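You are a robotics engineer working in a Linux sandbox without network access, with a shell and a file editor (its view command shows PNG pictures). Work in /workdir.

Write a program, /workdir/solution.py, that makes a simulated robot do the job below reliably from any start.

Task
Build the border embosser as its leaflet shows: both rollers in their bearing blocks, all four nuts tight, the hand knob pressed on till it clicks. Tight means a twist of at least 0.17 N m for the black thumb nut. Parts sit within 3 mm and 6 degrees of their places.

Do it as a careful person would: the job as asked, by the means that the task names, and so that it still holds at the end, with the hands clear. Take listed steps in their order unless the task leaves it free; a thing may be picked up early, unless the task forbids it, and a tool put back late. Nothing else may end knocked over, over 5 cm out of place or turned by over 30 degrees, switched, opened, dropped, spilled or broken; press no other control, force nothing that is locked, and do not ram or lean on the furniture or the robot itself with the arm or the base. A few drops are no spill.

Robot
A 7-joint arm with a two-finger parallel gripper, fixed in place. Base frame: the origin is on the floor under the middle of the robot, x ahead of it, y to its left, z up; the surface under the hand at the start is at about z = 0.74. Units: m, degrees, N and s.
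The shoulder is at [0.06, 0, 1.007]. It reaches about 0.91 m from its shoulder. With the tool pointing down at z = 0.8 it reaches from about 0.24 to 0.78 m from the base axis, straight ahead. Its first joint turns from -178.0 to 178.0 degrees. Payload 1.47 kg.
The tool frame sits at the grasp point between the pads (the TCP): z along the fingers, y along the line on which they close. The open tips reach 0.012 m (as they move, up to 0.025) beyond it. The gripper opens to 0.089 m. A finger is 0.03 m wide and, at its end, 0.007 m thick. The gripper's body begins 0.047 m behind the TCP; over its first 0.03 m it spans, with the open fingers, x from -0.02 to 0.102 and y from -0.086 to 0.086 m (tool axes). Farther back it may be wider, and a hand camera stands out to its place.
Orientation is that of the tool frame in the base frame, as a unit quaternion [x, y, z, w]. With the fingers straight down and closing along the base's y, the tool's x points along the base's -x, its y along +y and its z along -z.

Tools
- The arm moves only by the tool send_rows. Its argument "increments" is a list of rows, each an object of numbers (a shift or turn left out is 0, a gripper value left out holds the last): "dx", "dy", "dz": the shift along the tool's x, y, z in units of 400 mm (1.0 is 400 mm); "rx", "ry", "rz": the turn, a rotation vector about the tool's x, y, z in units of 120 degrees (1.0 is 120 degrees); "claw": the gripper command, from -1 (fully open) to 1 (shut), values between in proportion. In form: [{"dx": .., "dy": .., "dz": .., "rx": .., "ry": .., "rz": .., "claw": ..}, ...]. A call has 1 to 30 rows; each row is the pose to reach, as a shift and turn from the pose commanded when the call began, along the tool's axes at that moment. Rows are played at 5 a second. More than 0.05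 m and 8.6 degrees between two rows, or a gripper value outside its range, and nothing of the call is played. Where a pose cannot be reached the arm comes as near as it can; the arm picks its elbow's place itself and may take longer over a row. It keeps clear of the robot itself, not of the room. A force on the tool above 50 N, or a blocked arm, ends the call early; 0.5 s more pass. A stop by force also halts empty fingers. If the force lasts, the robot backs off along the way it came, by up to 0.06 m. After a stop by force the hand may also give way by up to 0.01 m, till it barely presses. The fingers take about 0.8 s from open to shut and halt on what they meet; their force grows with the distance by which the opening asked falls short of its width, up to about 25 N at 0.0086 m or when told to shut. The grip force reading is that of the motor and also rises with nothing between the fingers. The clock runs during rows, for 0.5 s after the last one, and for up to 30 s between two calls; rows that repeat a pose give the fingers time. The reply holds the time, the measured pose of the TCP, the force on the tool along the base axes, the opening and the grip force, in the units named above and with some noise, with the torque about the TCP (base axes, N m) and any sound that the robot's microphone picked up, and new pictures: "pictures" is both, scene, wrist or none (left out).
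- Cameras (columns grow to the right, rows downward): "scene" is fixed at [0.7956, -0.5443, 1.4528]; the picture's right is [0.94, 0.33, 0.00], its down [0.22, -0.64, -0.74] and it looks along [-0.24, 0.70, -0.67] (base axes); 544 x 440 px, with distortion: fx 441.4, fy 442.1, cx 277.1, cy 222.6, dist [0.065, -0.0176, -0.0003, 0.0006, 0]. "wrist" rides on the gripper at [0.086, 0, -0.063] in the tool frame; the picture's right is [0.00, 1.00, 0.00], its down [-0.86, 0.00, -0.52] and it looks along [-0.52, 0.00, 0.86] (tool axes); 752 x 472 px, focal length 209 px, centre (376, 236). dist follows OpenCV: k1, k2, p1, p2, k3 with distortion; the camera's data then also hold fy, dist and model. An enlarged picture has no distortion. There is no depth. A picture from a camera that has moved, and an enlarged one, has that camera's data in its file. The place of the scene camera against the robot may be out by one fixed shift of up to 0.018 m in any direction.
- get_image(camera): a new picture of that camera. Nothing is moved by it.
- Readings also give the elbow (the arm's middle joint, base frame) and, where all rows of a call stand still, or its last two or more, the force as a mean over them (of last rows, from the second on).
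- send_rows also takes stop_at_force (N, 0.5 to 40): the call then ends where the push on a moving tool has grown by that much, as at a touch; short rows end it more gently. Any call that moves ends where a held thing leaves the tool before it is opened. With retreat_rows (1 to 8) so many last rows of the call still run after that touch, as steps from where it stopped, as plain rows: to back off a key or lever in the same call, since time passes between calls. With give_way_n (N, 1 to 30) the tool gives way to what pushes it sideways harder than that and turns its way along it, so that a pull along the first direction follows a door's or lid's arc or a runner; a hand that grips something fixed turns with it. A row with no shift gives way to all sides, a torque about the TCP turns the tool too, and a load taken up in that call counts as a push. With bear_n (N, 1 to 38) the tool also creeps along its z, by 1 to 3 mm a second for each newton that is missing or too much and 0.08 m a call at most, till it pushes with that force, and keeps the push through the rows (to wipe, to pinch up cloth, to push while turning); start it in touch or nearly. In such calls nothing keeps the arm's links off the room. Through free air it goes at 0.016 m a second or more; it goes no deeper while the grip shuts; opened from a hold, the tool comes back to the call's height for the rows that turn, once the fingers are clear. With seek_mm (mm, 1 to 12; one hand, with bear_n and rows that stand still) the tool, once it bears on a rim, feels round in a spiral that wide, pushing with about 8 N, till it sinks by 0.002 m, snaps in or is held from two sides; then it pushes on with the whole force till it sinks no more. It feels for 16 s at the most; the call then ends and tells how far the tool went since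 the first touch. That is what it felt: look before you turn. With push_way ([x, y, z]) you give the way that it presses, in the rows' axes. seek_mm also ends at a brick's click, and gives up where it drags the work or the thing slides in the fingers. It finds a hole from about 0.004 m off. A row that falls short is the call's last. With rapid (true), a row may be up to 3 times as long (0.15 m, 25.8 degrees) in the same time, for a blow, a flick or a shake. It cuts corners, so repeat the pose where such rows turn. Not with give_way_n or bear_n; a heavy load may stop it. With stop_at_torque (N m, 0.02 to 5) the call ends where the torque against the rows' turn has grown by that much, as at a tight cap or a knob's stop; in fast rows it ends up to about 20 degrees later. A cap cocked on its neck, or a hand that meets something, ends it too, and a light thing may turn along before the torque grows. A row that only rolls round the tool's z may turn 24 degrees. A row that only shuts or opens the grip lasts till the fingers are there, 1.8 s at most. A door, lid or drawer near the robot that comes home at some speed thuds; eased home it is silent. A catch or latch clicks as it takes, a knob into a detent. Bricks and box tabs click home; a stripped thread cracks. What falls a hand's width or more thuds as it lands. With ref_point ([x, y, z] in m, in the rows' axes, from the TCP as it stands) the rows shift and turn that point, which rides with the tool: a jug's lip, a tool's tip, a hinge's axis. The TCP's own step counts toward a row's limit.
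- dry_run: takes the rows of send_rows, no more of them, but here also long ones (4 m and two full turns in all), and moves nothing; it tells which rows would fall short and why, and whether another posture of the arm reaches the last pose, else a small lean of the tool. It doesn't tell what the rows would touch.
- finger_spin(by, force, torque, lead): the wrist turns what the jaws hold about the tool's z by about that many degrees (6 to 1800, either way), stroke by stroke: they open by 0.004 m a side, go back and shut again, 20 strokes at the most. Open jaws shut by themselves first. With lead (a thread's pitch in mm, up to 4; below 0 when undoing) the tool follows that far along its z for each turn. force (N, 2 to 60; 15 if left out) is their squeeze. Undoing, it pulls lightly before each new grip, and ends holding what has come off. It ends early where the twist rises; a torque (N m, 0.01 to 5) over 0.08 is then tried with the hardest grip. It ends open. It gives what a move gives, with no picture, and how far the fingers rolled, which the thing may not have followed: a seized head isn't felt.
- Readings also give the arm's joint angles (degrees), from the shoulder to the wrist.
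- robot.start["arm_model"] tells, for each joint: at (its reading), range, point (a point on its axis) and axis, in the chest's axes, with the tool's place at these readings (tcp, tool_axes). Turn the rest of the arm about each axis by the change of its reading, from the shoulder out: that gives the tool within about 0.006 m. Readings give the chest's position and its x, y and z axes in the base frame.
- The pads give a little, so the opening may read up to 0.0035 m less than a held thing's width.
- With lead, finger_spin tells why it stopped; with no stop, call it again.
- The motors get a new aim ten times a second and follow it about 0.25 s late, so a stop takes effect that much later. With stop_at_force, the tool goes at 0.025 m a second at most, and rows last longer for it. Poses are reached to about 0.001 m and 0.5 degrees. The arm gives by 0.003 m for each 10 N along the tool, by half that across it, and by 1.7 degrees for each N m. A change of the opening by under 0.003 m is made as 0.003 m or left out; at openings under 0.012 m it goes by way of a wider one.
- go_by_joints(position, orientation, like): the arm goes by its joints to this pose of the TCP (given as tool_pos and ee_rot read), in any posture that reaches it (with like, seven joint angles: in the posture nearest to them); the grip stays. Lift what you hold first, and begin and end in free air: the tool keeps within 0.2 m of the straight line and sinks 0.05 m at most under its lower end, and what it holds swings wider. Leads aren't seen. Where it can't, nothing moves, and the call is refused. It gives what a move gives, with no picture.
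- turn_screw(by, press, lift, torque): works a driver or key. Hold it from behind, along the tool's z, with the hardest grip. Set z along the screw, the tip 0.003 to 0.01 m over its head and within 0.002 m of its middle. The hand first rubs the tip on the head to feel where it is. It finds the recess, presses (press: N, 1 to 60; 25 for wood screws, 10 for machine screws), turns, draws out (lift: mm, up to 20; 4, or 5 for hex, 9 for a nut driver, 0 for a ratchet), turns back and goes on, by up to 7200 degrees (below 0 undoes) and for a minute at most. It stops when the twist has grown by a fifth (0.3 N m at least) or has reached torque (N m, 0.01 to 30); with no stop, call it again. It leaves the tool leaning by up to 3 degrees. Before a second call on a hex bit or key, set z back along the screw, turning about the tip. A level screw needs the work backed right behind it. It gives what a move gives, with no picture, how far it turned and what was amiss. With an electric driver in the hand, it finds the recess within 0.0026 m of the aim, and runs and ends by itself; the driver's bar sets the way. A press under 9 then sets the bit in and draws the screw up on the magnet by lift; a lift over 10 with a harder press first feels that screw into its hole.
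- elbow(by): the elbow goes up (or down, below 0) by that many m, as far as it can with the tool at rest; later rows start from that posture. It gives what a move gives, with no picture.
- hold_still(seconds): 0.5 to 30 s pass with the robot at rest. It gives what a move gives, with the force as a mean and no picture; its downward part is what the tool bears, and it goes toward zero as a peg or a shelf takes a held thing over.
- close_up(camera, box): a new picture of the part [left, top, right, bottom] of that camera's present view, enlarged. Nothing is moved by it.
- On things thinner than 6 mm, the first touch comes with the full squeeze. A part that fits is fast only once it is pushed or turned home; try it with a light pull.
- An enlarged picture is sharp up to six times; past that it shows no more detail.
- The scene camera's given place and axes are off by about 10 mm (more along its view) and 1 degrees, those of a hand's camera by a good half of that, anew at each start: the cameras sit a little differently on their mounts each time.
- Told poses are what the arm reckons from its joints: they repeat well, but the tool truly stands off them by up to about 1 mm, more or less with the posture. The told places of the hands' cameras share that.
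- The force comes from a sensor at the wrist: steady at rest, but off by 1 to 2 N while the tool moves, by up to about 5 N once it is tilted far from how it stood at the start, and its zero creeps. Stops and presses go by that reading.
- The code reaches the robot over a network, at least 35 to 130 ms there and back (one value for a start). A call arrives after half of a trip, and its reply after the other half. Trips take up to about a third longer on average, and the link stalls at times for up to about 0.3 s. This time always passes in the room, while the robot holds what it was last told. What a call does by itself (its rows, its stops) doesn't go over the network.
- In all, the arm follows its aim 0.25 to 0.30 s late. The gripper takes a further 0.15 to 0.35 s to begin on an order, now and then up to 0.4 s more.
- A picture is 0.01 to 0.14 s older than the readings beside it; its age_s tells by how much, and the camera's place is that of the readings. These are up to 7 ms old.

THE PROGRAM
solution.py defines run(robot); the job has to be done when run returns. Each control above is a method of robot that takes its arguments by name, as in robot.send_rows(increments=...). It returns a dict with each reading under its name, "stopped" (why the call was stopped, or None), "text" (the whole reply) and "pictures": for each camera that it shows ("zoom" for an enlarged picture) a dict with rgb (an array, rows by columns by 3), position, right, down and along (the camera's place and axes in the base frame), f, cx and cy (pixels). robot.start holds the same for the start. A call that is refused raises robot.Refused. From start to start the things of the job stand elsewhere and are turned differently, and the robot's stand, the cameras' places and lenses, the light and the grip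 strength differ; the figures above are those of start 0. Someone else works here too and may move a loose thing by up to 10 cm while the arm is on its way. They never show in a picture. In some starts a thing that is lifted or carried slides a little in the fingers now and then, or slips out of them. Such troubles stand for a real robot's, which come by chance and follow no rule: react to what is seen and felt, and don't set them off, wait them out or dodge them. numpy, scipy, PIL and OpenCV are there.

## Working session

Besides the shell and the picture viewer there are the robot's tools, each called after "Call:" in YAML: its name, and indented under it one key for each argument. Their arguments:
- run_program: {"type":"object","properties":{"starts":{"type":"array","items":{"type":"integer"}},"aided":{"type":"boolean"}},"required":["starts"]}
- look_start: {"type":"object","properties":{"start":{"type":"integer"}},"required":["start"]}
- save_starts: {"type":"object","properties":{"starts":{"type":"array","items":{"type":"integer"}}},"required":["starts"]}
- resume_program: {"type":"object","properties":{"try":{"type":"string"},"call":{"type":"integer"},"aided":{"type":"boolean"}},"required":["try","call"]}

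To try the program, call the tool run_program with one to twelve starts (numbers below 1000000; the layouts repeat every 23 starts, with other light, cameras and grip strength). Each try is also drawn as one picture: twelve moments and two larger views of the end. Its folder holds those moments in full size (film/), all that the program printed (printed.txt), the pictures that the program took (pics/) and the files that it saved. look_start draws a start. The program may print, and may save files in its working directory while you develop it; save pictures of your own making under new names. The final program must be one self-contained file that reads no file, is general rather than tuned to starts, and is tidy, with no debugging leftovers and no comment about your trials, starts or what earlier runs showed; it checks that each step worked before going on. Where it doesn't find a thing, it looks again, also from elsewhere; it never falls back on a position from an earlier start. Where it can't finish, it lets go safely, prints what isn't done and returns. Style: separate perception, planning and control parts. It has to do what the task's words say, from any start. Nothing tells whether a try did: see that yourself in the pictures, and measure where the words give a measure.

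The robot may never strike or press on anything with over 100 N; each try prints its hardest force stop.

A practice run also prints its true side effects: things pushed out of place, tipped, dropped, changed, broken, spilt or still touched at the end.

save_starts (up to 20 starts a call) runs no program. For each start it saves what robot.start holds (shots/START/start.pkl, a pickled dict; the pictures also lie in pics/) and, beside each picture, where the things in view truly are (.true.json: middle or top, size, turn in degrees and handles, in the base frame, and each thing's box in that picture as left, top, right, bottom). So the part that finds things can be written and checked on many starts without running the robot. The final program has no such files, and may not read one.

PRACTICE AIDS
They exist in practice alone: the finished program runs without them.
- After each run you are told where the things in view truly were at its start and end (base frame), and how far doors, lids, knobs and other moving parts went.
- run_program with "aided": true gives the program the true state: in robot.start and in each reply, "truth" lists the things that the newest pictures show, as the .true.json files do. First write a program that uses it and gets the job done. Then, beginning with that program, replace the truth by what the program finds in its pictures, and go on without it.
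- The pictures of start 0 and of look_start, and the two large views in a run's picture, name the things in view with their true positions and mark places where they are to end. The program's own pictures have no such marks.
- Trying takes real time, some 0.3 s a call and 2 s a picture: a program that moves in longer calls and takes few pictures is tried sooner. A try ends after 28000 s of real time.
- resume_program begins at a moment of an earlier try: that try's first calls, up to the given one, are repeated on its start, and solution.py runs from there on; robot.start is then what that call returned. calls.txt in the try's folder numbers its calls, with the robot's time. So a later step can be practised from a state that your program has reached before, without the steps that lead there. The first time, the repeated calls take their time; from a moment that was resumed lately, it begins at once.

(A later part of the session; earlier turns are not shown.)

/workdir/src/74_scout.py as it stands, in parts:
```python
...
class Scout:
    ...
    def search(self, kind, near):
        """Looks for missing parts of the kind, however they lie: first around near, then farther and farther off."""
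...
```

Call:
run_program:
  starts: [48,49,50,51,52,53,54,55,56,57,58,59]

```text
start 48: the program ran to its end; ended at 1635 s after 624 calls; force stops 0; side effects: none; picture: runs/032_start48/film.png
truly, at the start (base frame, m): black bearing block middle [0.236, 0.484, 0.757], turned -25.0 degrees; black bearing block middle [0.163, 0.487, 0.752], turned 119.0 degrees; white bearing block middle [0.406, 0.457, 0.761], turned 109.0 degrees; white bearing block middle [0.298, 0.397, 0.761], turned 63.0 degrees; blue bearing block middle [0.375, 0.556, 0.752], turned -117.0 degrees; blue bearing block middle [0.378, 0.325, 0.754], turned 122.0 degrees; black rubber roller middle [0.767, 0.088, 0.761], turned -135.0 degrees; gold pattern roller middle [0.724, 0.033, 0.761], turned -136.0 degrees; silver feed plate middle [0.389, 0.143, 0.761], turned 73.0 degrees; cream bridge middle [0.233, 0.304, 0.762], turned -45.0 degrees; red spacer middle [0.722, -0.154, 0.75], turned -2.0 degrees; red spacer middle [0.627, -0.098, 0.753], turned 4.0 degrees; red spacer middle [0.608, -0.007, 0.753], turned -22.0 degrees; red spacer middle [0.669, -0.127, 0.753], turned -54.0 degrees; black thumb nut middle [0.544, -0.014, 0.753], turned -45.0 degrees; black thumb nut middle [0.651, -0.03, 0.753], turned 42.0 degrees
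truly, at the end (base frame, m): black bearing block middle [0.592, 0.197, 0.772], turned -45.0 degrees; black bearing block middle [0.508, 0.282, 0.772], turned 135.0 degrees; white bearing block middle [0.508, 0.282, 0.799], turned 134.0 degrees; white bearing block middle [0.592, 0.197, 0.799], turned 135.0 degrees; blue bearing block middle [0.592, 0.197, 0.823], turned 135.0 degrees; blue bearing block middle [0.508, 0.282, 0.823], turned 135.0 degrees; black rubber roller middle [0.55, 0.24, 0.783], turned -135.0 degrees; gold pattern roller middle [0.556, 0.233, 0.814], turned 45.0 degrees; silver feed plate middle [0.519, 0.209, 0.801], turned 135.0 degrees; cream bridge middle [0.55, 0.24, 0.853], turned 135.0 degrees; red spacer middle [0.572, 0.176, 0.838], turned 81.0 degrees; red spacer middle [0.528, 0.301, 0.838], turned 51.0 degrees; red spacer middle [0.612, 0.217, 0.838], turned -6.0 degrees; red spacer middle [0.488, 0.262, 0.838], turned -12.0 degrees; black thumb nut middle [0.488, 0.262, 0.859], turned -51.0 degrees; black thumb nut middle [0.612, 0.216, 0.859], turned 27.0 degrees
Setback: the spacer sits badly in the fingers.
Setback: the bridge slipped out of the fingers.
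Setback: the thumb nut is not where it was.
The embosser is built: four nuts are tight and the knob has clicked.

start 49: the program ran to its end; ended at 1584 s after 576 calls; force stops 0; side effects: none; picture: runs/032_start49/film.png
truly, at the start (base frame, m): black bearing block middle [0.232, 0.627, 0.752], turned -57.0 degrees; black bearing block middle [0.219, 0.52, 0.758], turned 128.0 degrees; white bearing block middle [0.385, 0.527, 0.761], turned -45.0 degrees; white bearing block middle [0.308, 0.449, 0.761], turned -45.0 degrees; blue bearing block middle [0.619, 0.362, 0.754], turned 24.0 degrees; blue bearing block middle [0.406, 0.39, 0.754], turned 13.0 degrees; black rubber roller middle [0.767, 0.159, 0.761], turned -135.0 degrees; gold pattern roller middle [0.724, 0.104, 0.761], turned -136.0 degrees; silver feed plate middle [0.355, 0.281, 0.759], turned -92.0 degrees; cream bridge middle [0.187, 0.365, 0.758], turned 120.0 degrees; red spacer middle [0.594, 0.106, 0.753], turned -45.0 degrees; red spacer middle [0.563, -0.03, 0.753], turned -176.0 degrees; red spacer middle [0.654, -0.009, 0.753], turned 138.0 degrees; red spacer middle [0.825, 0.087, 0.753], turned 128.0 degrees; black thumb nut middle [0.547, 0.042, 0.753], turned 132.0 degrees; black thumb nut middle [0.598, 0.021, 0.753], turned 82.0 degrees
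truly, at the end (base frame, m): black bearing block middle [0.593, 0.268, 0.772], turned -46.0 degrees; black bearing block middle [0.508, 0.352, 0.772], turned 135.0 degrees; white bearing block middle [0.508, 0.352, 0.799], turned -45.0 degrees; white bearing block middle [0.593, 0.268, 0.799], turned -46.0 degrees; blue bearing block middle [0.593, 0.267, 0.823], turned -46.0 degrees; blue bearing block middle [0.508, 0.353, 0.823], turned -45.0 degrees; gold pattern roller middle [0.557, 0.304, 0.814], turned 45.0 degrees; silver feed plate middle [0.52, 0.28, 0.801], turned -45.0 degrees; cream bridge middle [0.55, 0.31, 0.853], turned -46.0 degrees; red spacer middle [0.488, 0.333, 0.838], turned -10.0 degrees; red spacer middle [0.613, 0.287, 0.838], turned -138.0 degrees; red spacer middle [0.528, 0.372, 0.838], turned -170.0 degrees; red spacer middle [0.573, 0.248, 0.838], turned 153.0 degrees; black thumb nut middle [0.528, 0.372, 0.859], turned 137.0 degrees; black thumb nut middle [0.488, 0.332, 0.859], turned 89.0 degrees; black thumb nut middle [0.612, 0.287, 0.859], turned -91.0 degrees
The embosser is built: four nuts are tight and the knob has clicked.

start 50: the program ran to its end; ended at 1563 s after 571 calls; force stops 0; side effects: none; picture: runs/032_start50/film.png
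truly, at the start (base frame, m): black bearing block middle [0.229, 0.685, 0.752], turned 0.0 degrees; black bearing block middle [0.204, 0.573, 0.758], turned 103.0 degrees; white bearing block middle [0.371, 0.555, 0.761], turned -92.0 degrees; white bearing block middle [0.253, 0.492, 0.761], turned 0.0 degrees; blue bearing block middle [0.403, 0.509, 0.754], turned -45.0 degrees; blue bearing block middle [0.348, 0.443, 0.754], turned -168.0 degrees; black rubber roller middle [0.732, 0.194, 0.761], turned -135.0 degrees; gold pattern roller middle [0.688, 0.139, 0.761], turned -135.0 degrees; silver feed plate middle [0.356, 0.279, 0.761], turned 145.0 degrees; cream bridge middle [0.162, 0.409, 0.76], turned -68.0 degrees; red spacer middle [0.559, 0.141, 0.753], turned -45.0 degrees; red spacer middle [0.602, 0.139, 0.753], turned 18.0 degrees; red spacer middle [0.676, 0.082, 0.753], turned 48.0 degrees; red spacer middle [0.645, -0.089, 0.747], turned 112.0 degrees; black thumb nut middle [0.491, 0.066, 0.753], turned -155.0 degrees; black thumb nut middle [0.625, 0.052, 0.753], turned -68.0 degrees
truly, at the end (base frame, m): black bearing block middle [0.557, 0.302, 0.772], turned -45.0 degrees; black bearing block middle [0.472, 0.388, 0.772], turned 134.0 degrees; white bearing block middle [0.556, 0.302, 0.799], turned -45.0 degrees; white bearing block middle [0.472, 0.388, 0.799], turned -45.0 degrees; blue bearing block middle [0.472, 0.388, 0.823], turned -45.0 degrees; blue bearing block middle [0.556, 0.302, 0.823], turned 135.0 degrees; black rubber roller middle [0.514, 0.345, 0.783], turned 45.0 degrees; gold pattern roller middle [0.521, 0.338, 0.814], turned 45.0 degrees; silver feed plate middle [0.484, 0.314, 0.801], turned 135.0 degrees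; cream bridge middle [0.514, 0.345, 0.853], turned 135.0 degrees; red spacer middle [0.536, 0.282, 0.838], turned -37.0 degrees; red spacer middle [0.576, 0.322, 0.838], turned 39.0 degrees; red spacer middle [0.452, 0.367, 0.838], turned 89.0 degrees; red spacer middle [0.492, 0.407, 0.838], turned 170.0 degrees; black thumb nut middle [0.492, 0.407, 0.859], turned -138.0 degrees; black thumb nut middle [0.452, 0.368, 0.859], turned -71.0 degrees
Setback: the thumb nut is not where it was.
The embosser is built: four nuts are tight and the knob has clicked.

start 51: the program ran to its end; ended at 1630 s after 601 calls; force stops 0; side effects: none; picture: runs/032_start51/film.png
truly, at the start (base frame, m): black bearing block middle [0.177, 0.501, 0.758], turned -39.0 degrees; black bearing block middle [0.096, 0.55, 0.752], turned -8.0 degrees; white bearing block middle [0.315, 0.527, 0.761], turned -45.0 degrees; white bearing block middle [0.237, 0.449, 0.761], turned -45.0 degrees; blue bearing block middle [0.368, 0.474, 0.754], turned -45.0 degrees; blue bearing block middle [0.267, 0.314, 0.754], turned -65.0 degrees; black rubber roller middle [0.697, 0.159, 0.761], turned -135.0 degrees; gold pattern roller middle [0.653, 0.104, 0.761], turned -136.0 degrees; silver feed plate middle [0.346, 0.182, 0.753], turned -155.0 degrees; cream bridge middle [0.163, 0.375, 0.762], turned -45.0 degrees; red spacer middle [0.648, -0.021, 0.753], turned -150.0 degrees; red spacer middle [0.54, 0.041, 0.753], turned -127.0 degrees; red spacer middle [0.585, -0.052, 0.753], turned 145.0 degrees; red spacer middle [0.673, -0.107, 0.747], turned -118.0 degrees; black thumb nut middle [0.482, 0.077, 0.753], turned 160.0 degrees; black thumb nut middle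 [0.468, 0.016, 0.753], turned -55.0 degrees
truly, at the end (base frame, m): black bearing block middle [0.522, 0.267, 0.772], turned -46.0 degrees; black bearing block middle [0.437, 0.352, 0.772], turned -45.0 degrees; white bearing block middle [0.438, 0.352, 0.799], turned -45.0 degrees; white bearing block middle [0.521, 0.266, 0.799], turned -45.0 degrees; blue bearing block middle [0.437, 0.352, 0.823], turned -45.0 degrees; blue bearing block middle [0.522, 0.266, 0.823], turned -45.0 degrees; black rubber roller middle [0.479, 0.309, 0.783], turned 45.0 degrees; gold pattern roller middle [0.486, 0.303, 0.814], turned 44.0 degrees; silver feed plate middle [0.449, 0.28, 0.801], turned 134.0 degrees; cream bridge middle [0.48, 0.309, 0.853], turned 134.0 degrees; red spacer middle [0.417, 0.332, 0.838], turned -101.0 degrees; red spacer middle [0.457, 0.371, 0.838], turned -127.0 degrees; red spacer middle [0.542, 0.286, 0.838], turned -174.0 degrees; red spacer middle [0.501, 0.246, 0.838], turned -75.0 degrees; black thumb nut middle [0.417, 0.332, 0.859], turned 146.0 degrees; black thumb nut middle [0.542, 0.286, 0.859], turned -65.0 degrees
Setback: the bridge slipped out of the fingers.
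Setback: the thumb nut did not get tight.
The embosser is built: four nuts are tight and the knob has clicked.

start 52: the program ran to its end; ended at 1585 s after 588 calls; force stops 0; side effects: none; picture: runs/032_start52/film.png
truly, at the start (base frame, m): black bearing block middle [0.218, 0.632, 0.756], turned -171.0 degrees; black bearing block middle [0.164, 0.55, 0.758], turned 108.0 degrees; white bearing block middle [0.341, 0.578, 0.761], turned 96.0 degrees; white bearing block middle [0.272, 0.484, 0.761], turned -45.0 degrees; blue bearing block middle [0.403, 0.509, 0.754], turned -45.0 degrees; blue bearing block middle [0.325, 0.431, 0.754], turned -45.0 degrees; black rubber roller middle [0.732, 0.194, 0.761], turned -135.0 degrees; gold pattern roller middle [0.688, 0.139, 0.761], turned -135.0 degrees; silver feed plate middle [0.312, 0.307, 0.759], turned 123.0 degrees; cream bridge middle [0.189, 0.386, 0.761], turned -44.0 degrees; red spacer middle [0.733, -0.041, 0.747], turned 137.0 degrees; red spacer middle [0.648, 0.029, 0.753], turned 136.0 degrees; red spacer middle [0.624, 0.061, 0.753], turned 172.0 degrees; red spacer middle [0.694, 0.038, 0.753], turned -20.0 degrees; black thumb nut middle [0.588, 0.169, 0.753], turned -136.0 degrees; black thumb nut middle [0.567, -0.031, 0.753], turned -60.0 degrees
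truly, at the end (base frame, m): black bearing block middle [0.472, 0.388, 0.772], turned 135.0 degrees; black bearing block middle [0.557, 0.303, 0.772], turned 134.0 degrees; white bearing block middle [0.557, 0.303, 0.799], turned 135.0 degrees; white bearing block middle [0.472, 0.388, 0.799], turned -45.0 degrees; blue bearing block middle [0.472, 0.388, 0.823], turned -45.0 degrees; blue bearing block middle [0.557, 0.303, 0.823], turned -45.0 degrees; black rubber roller middle [0.514, 0.346, 0.783], turned 45.0 degrees; gold pattern roller middle [0.522, 0.339, 0.814], turned 45.0 degrees; silver feed plate middle [0.483, 0.315, 0.801], turned 135.0 degrees; cream bridge middle [0.514, 0.346, 0.853], turned 135.0 degrees; red spacer middle [0.452, 0.368, 0.838], turned -173.0 degrees; red spacer middle [0.537, 0.283, 0.838], turned 156.0 degrees; red spacer middle [0.492, 0.408, 0.838], turned -147.0 degrees; red spacer middle [0.576, 0.323, 0.838], turned 7.0 degrees; black thumb nut middle [0.577, 0.323, 0.859], turned -147.0 degrees; black thumb nut middle [0.452, 0.368, 0.859], turned -71.0 degrees
Setback: the white bearing block is not where it was.
The embosser is built: four nuts are tight and the knob has clicked.

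start 53: the program ran to its end; ended at 1559 s after 582 calls; force stops 0; side effects: none; picture: runs/032_start53/film.png
truly, at the start (base frame, m): black bearing block middle [0.417, 0.544, 0.758], turned 150.0 degrees; black bearing block middle [0.268, 0.548, 0.756], turned 34.0 degrees; white bearing block middle [0.421, 0.491, 0.761], turned -45.0 degrees; white bearing block middle [0.343, 0.414, 0.761], turned -45.0 degrees; blue bearing block middle [0.453, 0.444, 0.754], turned -2.0 degrees; blue bearing block middle [0.413, 0.352, 0.754], turned 5.0 degrees; black rubber roller middle [0.803, 0.124, 0.761], turned -135.0 degrees; gold pattern roller middle [0.759, 0.068, 0.761], turned -135.0 degrees; silver feed plate middle [0.386, 0.241, 0.759], turned 137.0 degrees; cream bridge middle [0.245, 0.335, 0.76], turned -78.0 degrees; red spacer middle [0.779, -0.021, 0.753], turned 149.0 degrees; red spacer middle [0.632, -0.086, 0.753], turned 125.0 degrees; red spacer middle [0.676, 0.076, 0.753], turned -159.0 degrees; red spacer middle [0.804, -0.111, 0.747], turned -37.0 degrees; black thumb nut middle [0.57, 0.004, 0.753], turned 85.0 degrees; black thumb nut middle [0.643, -0.048, 0.753], turned -49.0 degrees
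truly, at the end (base frame, m): black bearing block middle [0.543, 0.317, 0.772], turned 135.0 degrees; black bearing block middle [0.628, 0.232, 0.772], turned -45.0 degrees; white bearing block middle [0.628, 0.232, 0.799], turned -45.0 degrees; white bearing block middle [0.543, 0.317, 0.799], turned -45.0 degrees; blue bearing block middle [0.543, 0.317, 0.823], turned -45.0 degrees; blue bearing block middle [0.627, 0.232, 0.823], turned -45.0 degrees; black rubber roller middle [0.585, 0.274, 0.783], turned 45.0 degrees; gold pattern roller middle [0.592, 0.268, 0.814], turned 45.0 degrees; silver feed plate middle [0.554, 0.244, 0.801], turned 135.0 degrees; cream bridge middle [0.585, 0.275, 0.853], turned 135.0 degrees; red spacer middle [0.562, 0.336, 0.838], turned -174.0 degrees; red spacer middle [0.648, 0.252, 0.838], turned 121.0 degrees; red spacer middle [0.522, 0.297, 0.838], turned -136.0 degrees; red spacer middle [0.607, 0.212, 0.838], turned -7.0 degrees; black thumb nut middle [0.647, 0.252, 0.859], turned 85.0 degrees; black thumb nut middle [0.562, 0.337, 0.859], turned -18.0 degrees
Setback: the black bearing block is not where it was.
The embosser is built: four nuts are tight and the knob has clicked.

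start 54: the program ran to its end; ended at 1659 s after 586 calls; force stops 0; side effects: none; picture: runs/032_start54/film.png
truly, at the start (base frame, m): black bearing block middle [0.196, 0.702, 0.755], turned 41.0 degrees; black bearing block middle [0.259, 0.799, 0.752], turned -162.0 degrees; white bearing block middle [0.385, 0.668, 0.761], turned -45.0 degrees; white bearing block middle [0.339, 0.607, 0.761], turned 23.0 degrees; blue bearing block middle [0.438, 0.615, 0.754], turned -45.0 degrees; blue bearing block middle [0.361, 0.537, 0.754], turned -45.0 degrees; black rubber roller middle [0.767, 0.301, 0.761], turned -135.0 degrees; gold pattern roller middle [0.724, 0.245, 0.761], turned -136.0 degrees; silver feed plate middle [0.378, 0.378, 0.761], turned -45.0 degrees; cream bridge middle [0.215, 0.491, 0.76], turned -20.0 degrees; red spacer middle [0.582, 0.223, 0.753], turned 76.0 degrees; red spacer middle [0.692, 0.221, 0.753], turned 163.0 degrees; red spacer middle [0.646, 0.25, 0.753], turned 44.0 degrees; red spacer middle [0.768, 0.073, 0.747], turned 15.0 degrees; black thumb nut middle [0.701, 0.115, 0.753], turned -136.0 degrees; black thumb nut middle [0.729, 0.18, 0.753], turned -140.0 degrees
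truly, at the end (base frame, m): black bearing block middle [0.507, 0.493, 0.772], turned -45.0 degrees; black bearing block middle [0.592, 0.408, 0.772], turned 135.0 degrees; white bearing block middle [0.592, 0.408, 0.799], turned -45.0 degrees; white bearing block middle [0.507, 0.494, 0.799], turned -45.0 degrees; blue bearing block middle [0.592, 0.408, 0.823], turned -44.0 degrees; blue bearing block middle [0.507, 0.493, 0.823], turned -45.0 degrees; black rubber roller middle [0.55, 0.452, 0.783], turned -135.0 degrees; gold pattern roller middle [0.556, 0.444, 0.814], turned 45.0 degrees; silver feed plate middle [0.519, 0.42, 0.801], turned -45.0 degrees; cream bridge middle [0.55, 0.45, 0.853], turned 135.0 degrees; red spacer middle [0.527, 0.512, 0.838], turned 96.0 degrees; red spacer middle [0.572, 0.388, 0.838], turned 173.0 degrees; red spacer middle [0.487, 0.472, 0.838], turned 66.0 degrees; red spacer middle [0.612, 0.427, 0.838], turned 55.0 degrees; black thumb nut middle [0.612, 0.428, 0.859], turned -153.0 degrees; black thumb nut middle [0.572, 0.388, 0.859], turned -131.0 degrees
Setback: the blue bearing block is not where it was.
The embosser is built: four nuts are tight and the knob has clicked.

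start 55: the program ran to its end; ended at 1626 s after 588 calls; force stops 0; side effects: none; picture: runs/032_start55/film.png
truly, at the start (base frame, m): black bearing block middle [0.217, 0.576, 0.755], turned -138.0 degrees; black bearing block middle [0.301, 0.491, 0.758], turned -153.0 degrees; white bearing block middle [0.437, 0.553, 0.761], turned -59.0 degrees; white bearing block middle [0.385, 0.566, 0.761], turned 137.0 degrees; blue bearing block middle [0.602, 0.45, 0.754], turned 67.0 degrees; blue bearing block middle [0.396, 0.431, 0.754], turned -45.0 degrees; black rubber roller middle [0.803, 0.194, 0.761], turned -135.0 degrees; gold pattern roller middle [0.759, 0.139, 0.761], turned -135.0 degrees; silver feed plate middle [0.421, 0.248, 0.76], turned 43.0 degrees; cream bridge middle [0.269, 0.41, 0.762], turned -45.0 degrees; red spacer middle [0.587, 0.065, 0.753], turned 81.0 degrees; red spacer middle [0.641, 0.05, 0.753], turned 11.0 degrees; red spacer middle [0.664, 0.128, 0.753], turned -74.0 degrees; red spacer middle [0.749, -0.106, 0.747], turned 139.0 degrees; black thumb nut middle [0.74, 0.002, 0.753], turned 38.0 degrees; black thumb nut middle [0.603, 0.019, 0.753], turned 54.0 degrees
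truly, at the end (base frame, m): black bearing block middle [0.628, 0.302, 0.772], turned 135.0 degrees; black bearing block middle [0.543, 0.388, 0.772], turned 135.0 degrees; white bearing block middle [0.543, 0.388, 0.799], turned -45.0 degrees; white bearing block middle [0.628, 0.302, 0.799], turned 135.0 degrees; blue bearing block middle [0.628, 0.303, 0.823], turned 135.0 degrees; blue bearing block middle [0.543, 0.388, 0.823], turned -45.0 degrees; black rubber roller middle [0.585, 0.346, 0.783], turned -135.0 degrees; gold pattern roller middle [0.591, 0.34, 0.814], turned 45.0 degrees; silver feed plate middle [0.555, 0.315, 0.801], turned -45.0 degrees; cream bridge middle [0.585, 0.346, 0.853], turned 135.0 degrees; red spacer middle [0.647, 0.323, 0.838], turned 104.0 degrees; red spacer middle [0.523, 0.368, 0.838], turned 52.0 degrees; red spacer middle [0.563, 0.408, 0.838], turned -34.0 degrees; red spacer middle [0.607, 0.283, 0.838], turned -174.0 degrees; black thumb nut middle [0.563, 0.407, 0.859], turned 64.0 degrees; black thumb nut middle [0.647, 0.323, 0.859], turned 49.0 degrees
Setback: the feed plate is not where it was.
Setback: the thumb nut did not get tight.
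The embosser is built: four nuts are tight and the knob has clicked.

start 56: the program ran to its end; ended at 1649 s after 586 calls; force stops 0; side effects: none; picture: runs/032_start56/film.png
truly, at the start (base frame, m): black bearing block middle [0.106, 0.537, 0.758], turned -112.0 degrees; black bearing block middle [0.131, 0.613, 0.756], turned -169.0 degrees; white bearing block middle [0.274, 0.54, 0.761], turned 171.0 degrees; white bearing block middle [0.202, 0.484, 0.761], turned -45.0 degrees; blue bearing block middle [0.482, 0.459, 0.748], turned -135.0 degrees; blue bearing block middle [0.29, 0.389, 0.754], turned 85.0 degrees; black rubber roller middle [0.661, 0.194, 0.761], turned -135.0 degrees; gold pattern roller middle [0.618, 0.139, 0.761], turned -135.0 degrees; silver feed plate middle [0.236, 0.32, 0.758], turned -29.0 degrees; cream bridge middle [0.127, 0.41, 0.762], turned -45.0 degrees; red spacer middle [0.524, 0.19, 0.753], turned 40.0 degrees; red spacer middle [0.551, 0.129, 0.753], turned -71.0 degrees; red spacer middle [0.55, 0.041, 0.753], turned -135.0 degrees; red spacer middle [0.615, 0.014, 0.753], turned -45.0 degrees; black thumb nut middle [0.575, -0.013, 0.753], turned -142.0 degrees; black thumb nut middle [0.583, 0.066, 0.753], turned -92.0 degrees
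truly, at the end (base frame, m): black bearing block middle [0.403, 0.387, 0.772], turned 135.0 degrees; black bearing block middle [0.487, 0.303, 0.772], turned 135.0 degrees; white bearing block middle [0.402, 0.388, 0.799], turned 134.0 degrees; white bearing block middle [0.487, 0.302, 0.799], turned -45.0 degrees; blue bearing block middle [0.487, 0.302, 0.823], turned -45.0 degrees; blue bearing block middle [0.402, 0.388, 0.823], turned -45.0 degrees; black rubber roller middle [0.444, 0.345, 0.783], turned 45.0 degrees; gold pattern roller middle [0.451, 0.339, 0.814], turned -135.0 degrees; silver feed plate middle [0.414, 0.315, 0.801], turned -45.0 degrees; cream bridge middle [0.445, 0.345, 0.853], turned 135.0 degrees; red spacer middle [0.382, 0.368, 0.838], turned 61.0 degrees; red spacer middle [0.422, 0.408, 0.838], turned -36.0 degrees; red spacer middle [0.507, 0.322, 0.838], turned -116.0 degrees; red spacer middle [0.467, 0.283, 0.838], turned -25.0 degrees; black thumb nut middle [0.382, 0.368, 0.859], turned -145.0 degrees; black thumb nut middle [0.467, 0.283, 0.859], turned -67.0 degrees
Setback: the thumb nut did not get tight.
The embosser is built: four nuts are tight and the knob has clicked.

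start 57: the program ran to its end; ended at 1630 s after 593 calls; force stops 0; side effects: none; picture: runs/032_start57/film.png
truly, at the start (base frame, m): black bearing block middle [0.145, 0.63, 0.756], turned 66.0 degrees; black bearing block middle [0.232, 0.699, 0.757], turned 85.0 degrees; white bearing block middle [0.349, 0.651, 0.761], turned 94.0 degrees; white bearing block middle [0.269, 0.58, 0.761], turned -41.0 degrees; blue bearing block middle [0.424, 0.6, 0.754], turned -112.0 degrees; blue bearing block middle [0.355, 0.501, 0.754], turned -42.0 degrees; black rubber roller middle [0.732, 0.265, 0.761], turned -135.0 degrees; gold pattern roller middle [0.688, 0.21, 0.761], turned -135.0 degrees; silver feed plate middle [0.302, 0.377, 0.758], turned 41.0 degrees; cream bridge middle [0.198, 0.481, 0.762], turned -45.0 degrees; red spacer middle [0.725, 0.012, 0.747], turned -70.0 degrees; red spacer middle [0.614, 0.156, 0.753], turned 12.0 degrees; red spacer middle [0.646, 0.074, 0.753], turned 101.0 degrees; red spacer middle [0.487, 0.134, 0.753], turned -105.0 degrees; black thumb nut middle [0.662, 0.002, 0.75], turned -122.0 degrees; black thumb nut middle [0.649, 0.134, 0.753], turned -51.0 degrees
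truly, at the end (base frame, m): black bearing block middle [0.473, 0.458, 0.772], turned -45.0 degrees; black bearing block middle [0.558, 0.373, 0.772], turned 135.0 degrees; white bearing block middle [0.558, 0.373, 0.799], turned 135.0 degrees; white bearing block middle [0.472, 0.458, 0.799], turned -45.0 degrees; blue bearing block middle [0.557, 0.373, 0.823], turned 135.0 degrees; blue bearing block middle [0.473, 0.458, 0.823], turned -45.0 degrees; black rubber roller middle [0.515, 0.416, 0.783], turned -135.0 degrees; gold pattern roller middle [0.522, 0.409, 0.814], turned 45.0 degrees; silver feed plate middle [0.485, 0.385, 0.801], turned -45.0 degrees; cream bridge middle [0.514, 0.415, 0.853], turned 135.0 degrees; red spacer middle [0.537, 0.353, 0.838], turned -36.0 degrees; red spacer middle [0.492, 0.477, 0.838], turned 48.0 degrees; red spacer middle [0.452, 0.438, 0.838], turned 139.0 degrees; red spacer middle [0.577, 0.392, 0.838], turned -98.0 degrees; black thumb nut middle [0.537, 0.353, 0.859], turned -36.0 degrees; black thumb nut middle [0.452, 0.438, 0.859], turned -70.0 degrees
Setback: the blue bearing block is not where it was.
Setback: the thumb nut did not get tight.
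The embosser is built: four nuts are tight and the knob has clicked.

start 58: the program ran to its end; ended at 1674 s after 639 calls; force stops 0; side effects: none; picture: runs/032_start58/film.png
truly, at the start (base frame, m): black bearing block middle [0.387, 0.56, 0.758], turned 22.0 degrees; black bearing block middle [0.262, 0.489, 0.758], turned 143.0 degrees; white bearing block middle [0.421, 0.491, 0.761], turned -45.0 degrees; white bearing block middle [0.371, 0.412, 0.761], turned 35.0 degrees; blue bearing block middle [0.443, 0.636, 0.748], turned 38.0 degrees; blue bearing block middle [0.448, 0.331, 0.754], turned 109.0 degrees; black rubber roller middle [0.803, 0.124, 0.761], turned -135.0 degrees; gold pattern roller middle [0.759, 0.068, 0.761], turned -135.0 degrees; silver feed plate middle [0.459, 0.145, 0.753], turned 44.0 degrees; cream bridge middle [0.269, 0.339, 0.762], turned -45.0 degrees; red spacer middle [0.762, -0.1, 0.753], turned 147.0 degrees; red spacer middle [0.725, -0.05, 0.753], turned -166.0 degrees; red spacer middle [0.751, -0.014, 0.753], turned -27.0 degrees; red spacer middle [0.826, -0.125, 0.747], turned 31.0 degrees; black thumb nut middle [0.657, 0.097, 0.753], turned -90.0 degrees; black thumb nut middle [0.562, -0.059, 0.752], turned 126.0 degrees
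truly, at the end (base frame, m): black bearing block middle [0.628, 0.231, 0.772], turned -45.0 degrees; black bearing block middle [0.543, 0.316, 0.772], turned 136.0 degrees; white bearing block middle [0.543, 0.317, 0.799], turned -45.0 degrees; white bearing block middle [0.628, 0.231, 0.799], turned -45.0 degrees; blue bearing block middle [0.628, 0.231, 0.823], turned -45.0 degrees; blue bearing block middle [0.543, 0.316, 0.823], turned 135.0 degrees; black rubber roller middle [0.586, 0.274, 0.783], turned -135.0 degrees; gold pattern roller middle [0.592, 0.267, 0.814], turned -135.0 degrees; silver feed plate middle [0.555, 0.243, 0.801], turned 135.0 degrees; cream bridge middle [0.585, 0.274, 0.853], turned 135.0 degrees; red spacer middle [0.563, 0.337, 0.838], turned -173.0 degrees; red spacer middle [0.523, 0.297, 0.838], turned -129.0 degrees; red spacer middle [0.648, 0.252, 0.838], turned -1.0 degrees; red spacer middle [0.608, 0.211, 0.838], turned 90.0 degrees; black thumb nut middle [0.648, 0.251, 0.859], turned -105.0 degrees; black thumb nut middle [0.608, 0.212, 0.859], turned 54.0 degrees
Setback: the feed plate slipped out of the fingers.
Setback: the feed plate slipped out of the fingers.
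Setback: the thumb nut slipped out of the fingers.
The embosser is built: four nuts are tight and the knob has clicked.

start 59: the program ran to its end; ended at 1639 s after 594 calls; force stops 0; side effects: none; picture: runs/032_start59/film.png
truly, at the start (base frame, m): black bearing block middle [0.246, 0.599, 0.748], turned -62.0 degrees; black bearing block middle [0.194, 0.504, 0.758], turned 122.0 degrees; white bearing block middle [0.385, 0.527, 0.761], turned -45.0 degrees; white bearing block middle [0.308, 0.449, 0.761], turned -45.0 degrees; blue bearing block middle [0.464, 0.496, 0.754], turned -9.0 degrees; blue bearing block middle [0.361, 0.396, 0.754], turned -45.0 degrees; black rubber roller middle [0.767, 0.159, 0.761], turned -135.0 degrees; gold pattern roller middle [0.724, 0.104, 0.761], turned -135.0 degrees; silver feed plate middle [0.384, 0.218, 0.761], turned 135.0 degrees; cream bridge middle [0.233, 0.375, 0.762], turned -45.0 degrees; red spacer middle [0.622, 0.124, 0.753], turned -41.0 degrees; red spacer middle [0.735, 0.04, 0.753], turned 29.0 degrees; red spacer middle [0.66, 0.076, 0.753], turned -165.0 degrees; red spacer middle [0.715, -0.09, 0.747], turned 41.0 degrees; black thumb nut middle [0.544, 0.057, 0.753], turned -45.0 degrees; black thumb nut middle [0.655, 0.004, 0.753], turned 123.0 degrees
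truly, at the end (base frame, m): black bearing block middle [0.593, 0.267, 0.772], turned 134.0 degrees; black bearing block middle [0.508, 0.353, 0.772], turned 135.0 degrees; white bearing block middle [0.508, 0.353, 0.799], turned -45.0 degrees; white bearing block middle [0.593, 0.267, 0.799], turned -45.0 degrees; blue bearing block middle [0.593, 0.267, 0.823], turned -45.0 degrees; blue bearing block middle [0.509, 0.352, 0.823], turned -45.0 degrees; black rubber roller middle [0.551, 0.31, 0.783], turned -135.0 degrees; gold pattern roller middle [0.557, 0.303, 0.814], turned 45.0 degrees; silver feed plate middle [0.519, 0.279, 0.801], turned 135.0 degrees; cream bridge middle [0.551, 0.31, 0.853], turned 135.0 degrees; red spacer middle [0.528, 0.371, 0.838], turned -2.0 degrees; red spacer middle [0.573, 0.248, 0.838], turned 26.0 degrees; red spacer middle [0.488, 0.333, 0.838], turned -129.0 degrees; red spacer middle [0.613, 0.287, 0.838], turned 82.0 degrees; black thumb nut middle [0.528, 0.372, 0.859], turned -34.0 degrees; black thumb nut middle [0.488, 0.332, 0.859], turned 123.0 degrees
Setback: the black bearing block is not where it was.
The embosser is built: four nuts are tight and the knob has clicked.
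```

```bash
cd /workdir; for r in 51 55 56 57; do echo == $r; python3 - $r <<'P'
import sys
L=[l.split() for l in open(f'/workdir/runs/032_start{sys.argv[1]}/calls.txt') if l[0].isdigit()]
prev=0; out=[]; first=next(i for i,l in enumerate(L) if l[3]=='finger_spin')
for i,l in enumerate(L):
    t=float(l[1])
    if i>=first:
        if l[3]=='finger_spin': out.append('%s:%d'%(l[0],t-prev))
        elif l[3]=='close_up' and out[-1]!='|': out.append('|')
    prev=t
print(' '.join(out))
P
done; ls runs/032_start51; head -3 runs/032_start51/calls.txt
```

```text
== 51
359:29 363:29 367:29 371:29 375:29 379:29 383:13 | 413:28 417:27 421:28 425:28 429:28 433:36 | 442:12 | 472:28 476:28 480:28 484:28 488:28 492:28 496:12 | 526:28 530:28 534:28 538:27 542:28 546:27 550:12 | 558:12 563:13 568:13 573:13 |
== 55
350:20 354:29 358:28 362:29 366:28 370:28 374:15 | 401:29 405:28 409:28 413:28 417:28 421:29 425:24 | 434:12 | 464:29 468:28 472:28 476:28 480:28 484:28 488:15 | 515:29 519:28 523:28 527:28 531:29 535:28 539:12 | 547:11 552:11 557:12 562:12 |
== 56
348:28 352:28 356:29 360:29 364:29 368:28 372:15 | 402:29 406:29 410:28 414:29 418:28 422:36 | 431:13 | 461:29 465:29 469:29 473:29 477:29 481:28 485:15 | 512:29 516:28 520:29 524:28 528:29 532:29 536:12 | 544:12 549:13 554:13 559:12 |
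== 57
350:19 354:29 358:27 362:28 366:29 370:28 374:14 | 403:29 407:29 411:29 415:28 419:29 423:28 427:16 | 436:13 | 466:28 470:28 474:28 478:28 482:28 486:35 490:12 | 520:20 524:19 528:20 532:28 536:28 540:28 544:15 | 552:11 557:11 562:12 567:12 |
calls.txt
film
film.png
pics
printed.txt
solution.py
1 1.0 s send_rows
2 1.1 s get_image
3 7.3 s go_by_joints
```

View /workdir/runs/032_start49/film.png

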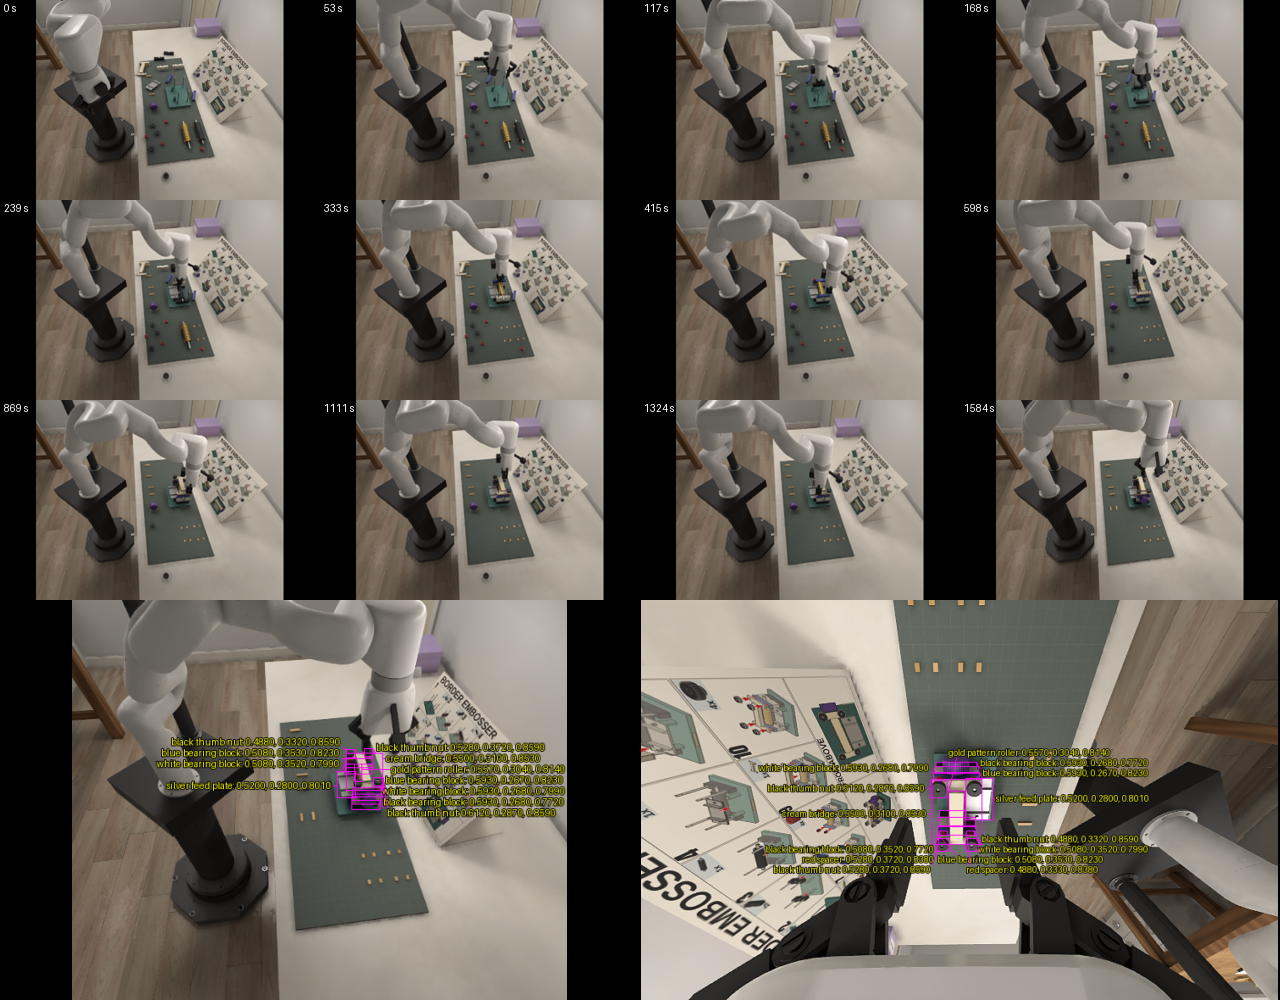

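```bash
cd /workdir; cat > solution.py <<'P'
def run(robot):
    print(robot.start['text'])
    print('STOPPED:', robot.start.get('stopped'))
P
```

```text
(no output)
```

Call:
resume_program:
  try: "032_start51"
  call: 433

```text
start 51: the program ran to its end; ended at 1008 s after 0 calls; force stops 0; side effects: none; picture: runs/033_start51/film.png
truly, at the start (base frame, m): black bearing block middle [0.177, 0.501, 0.758], turned -39.0 degrees; black bearing block middle [0.096, 0.55, 0.752], turned -8.0 degrees; white bearing block middle [0.315, 0.527, 0.761], turned -45.0 degrees; white bearing block middle [0.237, 0.449, 0.761], turned -45.0 degrees; blue bearing block middle [0.368, 0.474, 0.754], turned -45.0 degrees; blue bearing block middle [0.267, 0.314, 0.754], turned -65.0 degrees; black rubber roller middle [0.697, 0.159, 0.761], turned -135.0 degrees; gold pattern roller middle [0.653, 0.104, 0.761], turned -136.0 degrees; silver feed plate middle [0.346, 0.182, 0.753], turned -155.0 degrees; cream bridge middle [0.163, 0.375, 0.762], turned -45.0 degrees; red spacer middle [0.648, -0.021, 0.753], turned -150.0 degrees; red spacer middle [0.54, 0.041, 0.753], turned -127.0 degrees; red spacer middle [0.585, -0.052, 0.753], turned 145.0 degrees; red spacer middle [0.673, -0.107, 0.747], turned -118.0 degrees; black thumb nut middle [0.482, 0.077, 0.753], turned 160.0 degrees; black thumb nut middle [0.468, 0.016, 0.753], turned -55.0 degrees
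truly, at the end (base frame, m): black bearing block middle [0.522, 0.267, 0.772], turned -46.0 degrees; black bearing block middle [0.437, 0.352, 0.772], turned -45.0 degrees; white bearing block middle [0.437, 0.352, 0.799], turned -45.0 degrees; white bearing block middle [0.521, 0.267, 0.799], turned -45.0 degrees; blue bearing block middle [0.437, 0.352, 0.823], turned -45.0 degrees; blue bearing block middle [0.522, 0.266, 0.823], turned -45.0 degrees; black rubber roller middle [0.479, 0.31, 0.783], turned 45.0 degrees; gold pattern roller middle [0.485, 0.304, 0.814], turned 44.0 degrees; silver feed plate middle [0.449, 0.28, 0.801], turned 135.0 degrees; cream bridge middle [0.479, 0.309, 0.853], turned 134.0 degrees; red spacer middle [0.417, 0.332, 0.838], turned -100.0 degrees; red spacer middle [0.457, 0.372, 0.838], turned -127.0 degrees; red spacer middle [0.542, 0.286, 0.838], turned -174.0 degrees; red spacer middle [0.501, 0.247, 0.838], turned -75.0 degrees; black thumb nut middle [0.417, 0.332, 0.859], turned 153.0 degrees; black thumb nut middle [0.542, 0.287, 0.859], turned -47.0 degrees
time_s: 1008.3
tool_pos: [0.5422, 0.2861, 0.8874]
ee_rot: [0.939, 0.343, 0.0, -0.001]
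ft_force: [-0.3, -0.2, 0.5]
mean force: [-0.3, -0.08, 0.38]
moment: [0.03, -0.07, 0.02]
grip_width: 0.0356
grip_force: 0.2
joint angles: [17.9, 22.3, 14.5, 102.0, -6.5, 56.5, -5.1]
elbow: [0.2059, 0.061, 1.259]
chest position: [-0.0, 0.0001, 1.0071]
chest axes: [[1.0, 0.0, 0.0], [0.0, 1.0, 0.0], [0.0, 0.0, 1.0]]
fingers rolled: 340.0
strokes: 5
stopped: it turns too hard, or the strokes slip, at about 0.20 N m
STOPPED: it turns too hard, or the strokes slip, at about 0.20 N m
```

Call:
resume_program:
  try: "032_start57"
  call: 427

```text
start 57: the program ran to its end; ended at 1016 s after 0 calls; force stops 0; side effects: em nut2 is still touched; picture: runs/034_start57/film.png
truly, at the start (base frame, m): black bearing block middle [0.145, 0.63, 0.756], turned 66.0 degrees; black bearing block middle [0.232, 0.699, 0.757], turned 85.0 degrees; white bearing block middle [0.349, 0.651, 0.761], turned 94.0 degrees; white bearing block middle [0.269, 0.58, 0.761], turned -41.0 degrees; blue bearing block middle [0.424, 0.6, 0.754], turned -112.0 degrees; blue bearing block middle [0.355, 0.501, 0.754], turned -42.0 degrees; black rubber roller middle [0.732, 0.265, 0.761], turned -135.0 degrees; gold pattern roller middle [0.688, 0.21, 0.761], turned -135.0 degrees; silver feed plate middle [0.302, 0.377, 0.758], turned 41.0 degrees; cream bridge middle [0.198, 0.481, 0.762], turned -45.0 degrees; red spacer middle [0.725, 0.012, 0.747], turned -70.0 degrees; red spacer middle [0.614, 0.156, 0.753], turned 12.0 degrees; red spacer middle [0.646, 0.074, 0.753], turned 101.0 degrees; red spacer middle [0.487, 0.134, 0.753], turned -105.0 degrees; black thumb nut middle [0.662, 0.002, 0.75], turned -122.0 degrees; black thumb nut middle [0.649, 0.134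, 0.753], turned -51.0 degrees
truly, at the end (base frame, m): black bearing block middle [0.473, 0.458, 0.772], turned -45.0 degrees; black bearing block middle [0.558, 0.373, 0.772], turned 135.0 degrees; white bearing block middle [0.558, 0.373, 0.799], turned 135.0 degrees; white bearing block middle [0.472, 0.458, 0.799], turned -45.0 degrees; blue bearing block middle [0.557, 0.373, 0.823], turned 135.0 degrees; blue bearing block middle [0.473, 0.458, 0.823], turned -45.0 degrees; black rubber roller middle [0.515, 0.417, 0.783], turned -135.0 degrees; gold pattern roller middle [0.521, 0.41, 0.814], turned 45.0 degrees; silver feed plate middle [0.484, 0.385, 0.801], turned -45.0 degrees; cream bridge middle [0.514, 0.416, 0.853], turned 135.0 degrees; red spacer middle [0.537, 0.353, 0.838], turned -36.0 degrees; red spacer middle [0.492, 0.477, 0.838], turned 48.0 degrees; red spacer middle [0.452, 0.438, 0.838], turned 139.0 degrees; red spacer middle [0.576, 0.392, 0.838], turned -98.0 degrees; black thumb nut middle [0.662, 0.001, 0.75], turned -121.0 degrees; black thumb nut middle [0.452, 0.438, 0.859], turned -58.0 degrees
time_s: 1016.3
tool_pos: [0.5765, 0.3944, 0.892]
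ee_rot: [0.986, 0.165, 0.008, -0.001]
ft_force: [1.0, -1.3, -0.4]
mean force: [1.24, -0.7, 0.4]
moment: [0.21, 0.18, 0.0]
grip_width: 0.0
grip_force: 22.9
joint angles: [31.4, 39.3, 8.9, 74.2, -6.6, 66.2, 22.0]
elbow: [0.248, 0.125, 1.2008]
chest position: [-0.0, -0.0001, 1.0071]
chest axes: [[1.0, 0.0, 0.0], [0.0, 1.0, 0.0], [0.0, 0.0, 1.0]]
fingers rolled: 11.0
strokes: 1
stopped: the grip shut on nothing
STOPPED: the grip shut on nothing
```

Call:
resume_program:
  try: "032_start55"
  call: 425

```text
start 55: the program ran to its end; ended at 1010 s after 0 calls; force stops 0; side effects: none; picture: runs/035_start55/film.png
truly, at the start (base frame, m): black bearing block middle [0.217, 0.576, 0.755], turned -138.0 degrees; black bearing block middle [0.301, 0.491, 0.758], turned -153.0 degrees; white bearing block middle [0.437, 0.553, 0.761], turned -59.0 degrees; white bearing block middle [0.385, 0.566, 0.761], turned 137.0 degrees; blue bearing block middle [0.602, 0.45, 0.754], turned 67.0 degrees; blue bearing block middle [0.396, 0.431, 0.754], turned -45.0 degrees; black rubber roller middle [0.803, 0.194, 0.761], turned -135.0 degrees; gold pattern roller middle [0.759, 0.139, 0.761], turned -135.0 degrees; silver feed plate middle [0.421, 0.248, 0.76], turned 43.0 degrees; cream bridge middle [0.269, 0.41, 0.762], turned -45.0 degrees; red spacer middle [0.587, 0.065, 0.753], turned 81.0 degrees; red spacer middle [0.641, 0.05, 0.753], turned 11.0 degrees; red spacer middle [0.664, 0.128, 0.753], turned -74.0 degrees; red spacer middle [0.749, -0.106, 0.747], turned 139.0 degrees; black thumb nut middle [0.74, 0.002, 0.753], turned 38.0 degrees; black thumb nut middle [0.603, 0.019, 0.753], turned 54.0 degrees
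truly, at the end (base frame, m): black bearing block middle [0.628, 0.303, 0.772], turned 135.0 degrees; black bearing block middle [0.543, 0.388, 0.772], turned 135.0 degrees; white bearing block middle [0.544, 0.388, 0.799], turned -45.0 degrees; white bearing block middle [0.628, 0.302, 0.799], turned 135.0 degrees; blue bearing block middle [0.628, 0.303, 0.823], turned 135.0 degrees; blue bearing block middle [0.543, 0.388, 0.823], turned -45.0 degrees; black rubber roller middle [0.585, 0.346, 0.783], turned -135.0 degrees; gold pattern roller middle [0.591, 0.339, 0.814], turned 45.0 degrees; silver feed plate middle [0.555, 0.315, 0.801], turned -45.0 degrees; cream bridge middle [0.585, 0.346, 0.853], turned 135.0 degrees; red spacer middle [0.647, 0.323, 0.838], turned 104.0 degrees; red spacer middle [0.523, 0.368, 0.838], turned 52.0 degrees; red spacer middle [0.563, 0.408, 0.838], turned -34.0 degrees; red spacer middle [0.607, 0.283, 0.838], turned -174.0 degrees; black thumb nut middle [0.74, 0.002, 0.753], turned 38.0 degrees; black thumb nut middle [0.647, 0.323, 0.859], turned 67.0 degrees
time_s: 1009.5
tool_pos: [0.6472, 0.3222, 0.8915]
ee_rot: [0.535, 0.845, 0.01, 0.006]
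ft_force: [0.4, -0.2, -0.3]
mean force: [0.54, -0.04, 0.05]
moment: [0.02, 0.09, 0.01]
grip_width: 0.0
grip_force: 23.0
joint angles: [14.5, 45.9, 23.7, 66.1, -18.0, 70.1, -77.9]
elbow: [0.2909, 0.0821, 1.1759]
chest position: [-0.0001, 0.0001, 1.007]
chest axes: [[1.0, 0.0, 0.0], [0.0, 1.0, 0.0], [0.0, 0.0, 1.0]]
fingers rolled: 27.0
strokes: 2
stopped: the grip shut on nothing
STOPPED: the grip shut on nothing
```

```bash
cd /workdir; cp dev/solution_clean_v1.py solution.py; md5sum solution.py
```

```text
16b0fdeef8093c59d58f17f2a798e545  solution.py
```

```bash
cd /workdir; cat > dev/ends.py <<'P'
import sys,glob,cv2,numpy as np,re
tiles=[]
for run in sys.argv[2:]:
    fs=sorted(glob.glob(f'/workdir/runs/{run}/pics/*_zoom.png'),key=lambda f:int(re.search(r'(\d+)_zoom',f)[1]))
    im=cv2.resize(cv2.imread(fs[-1]),(500,314),interpolation=cv2.INTER_AREA)
    cv2.putText(im,run[4:],(6,20),0,.7,(0,255,255),2); tiles.append(im)
while len(tiles)%3: tiles.append(tiles[0]*0)
cv2.imwrite(sys.argv[1],np.vstack([np.hstack(tiles[i:i+3]) for i in range(0,len(tiles),3)]))
P
python3 dev/ends.py view/ends032.png $(ls runs | grep ^032_)
```

```text
(no output)
```

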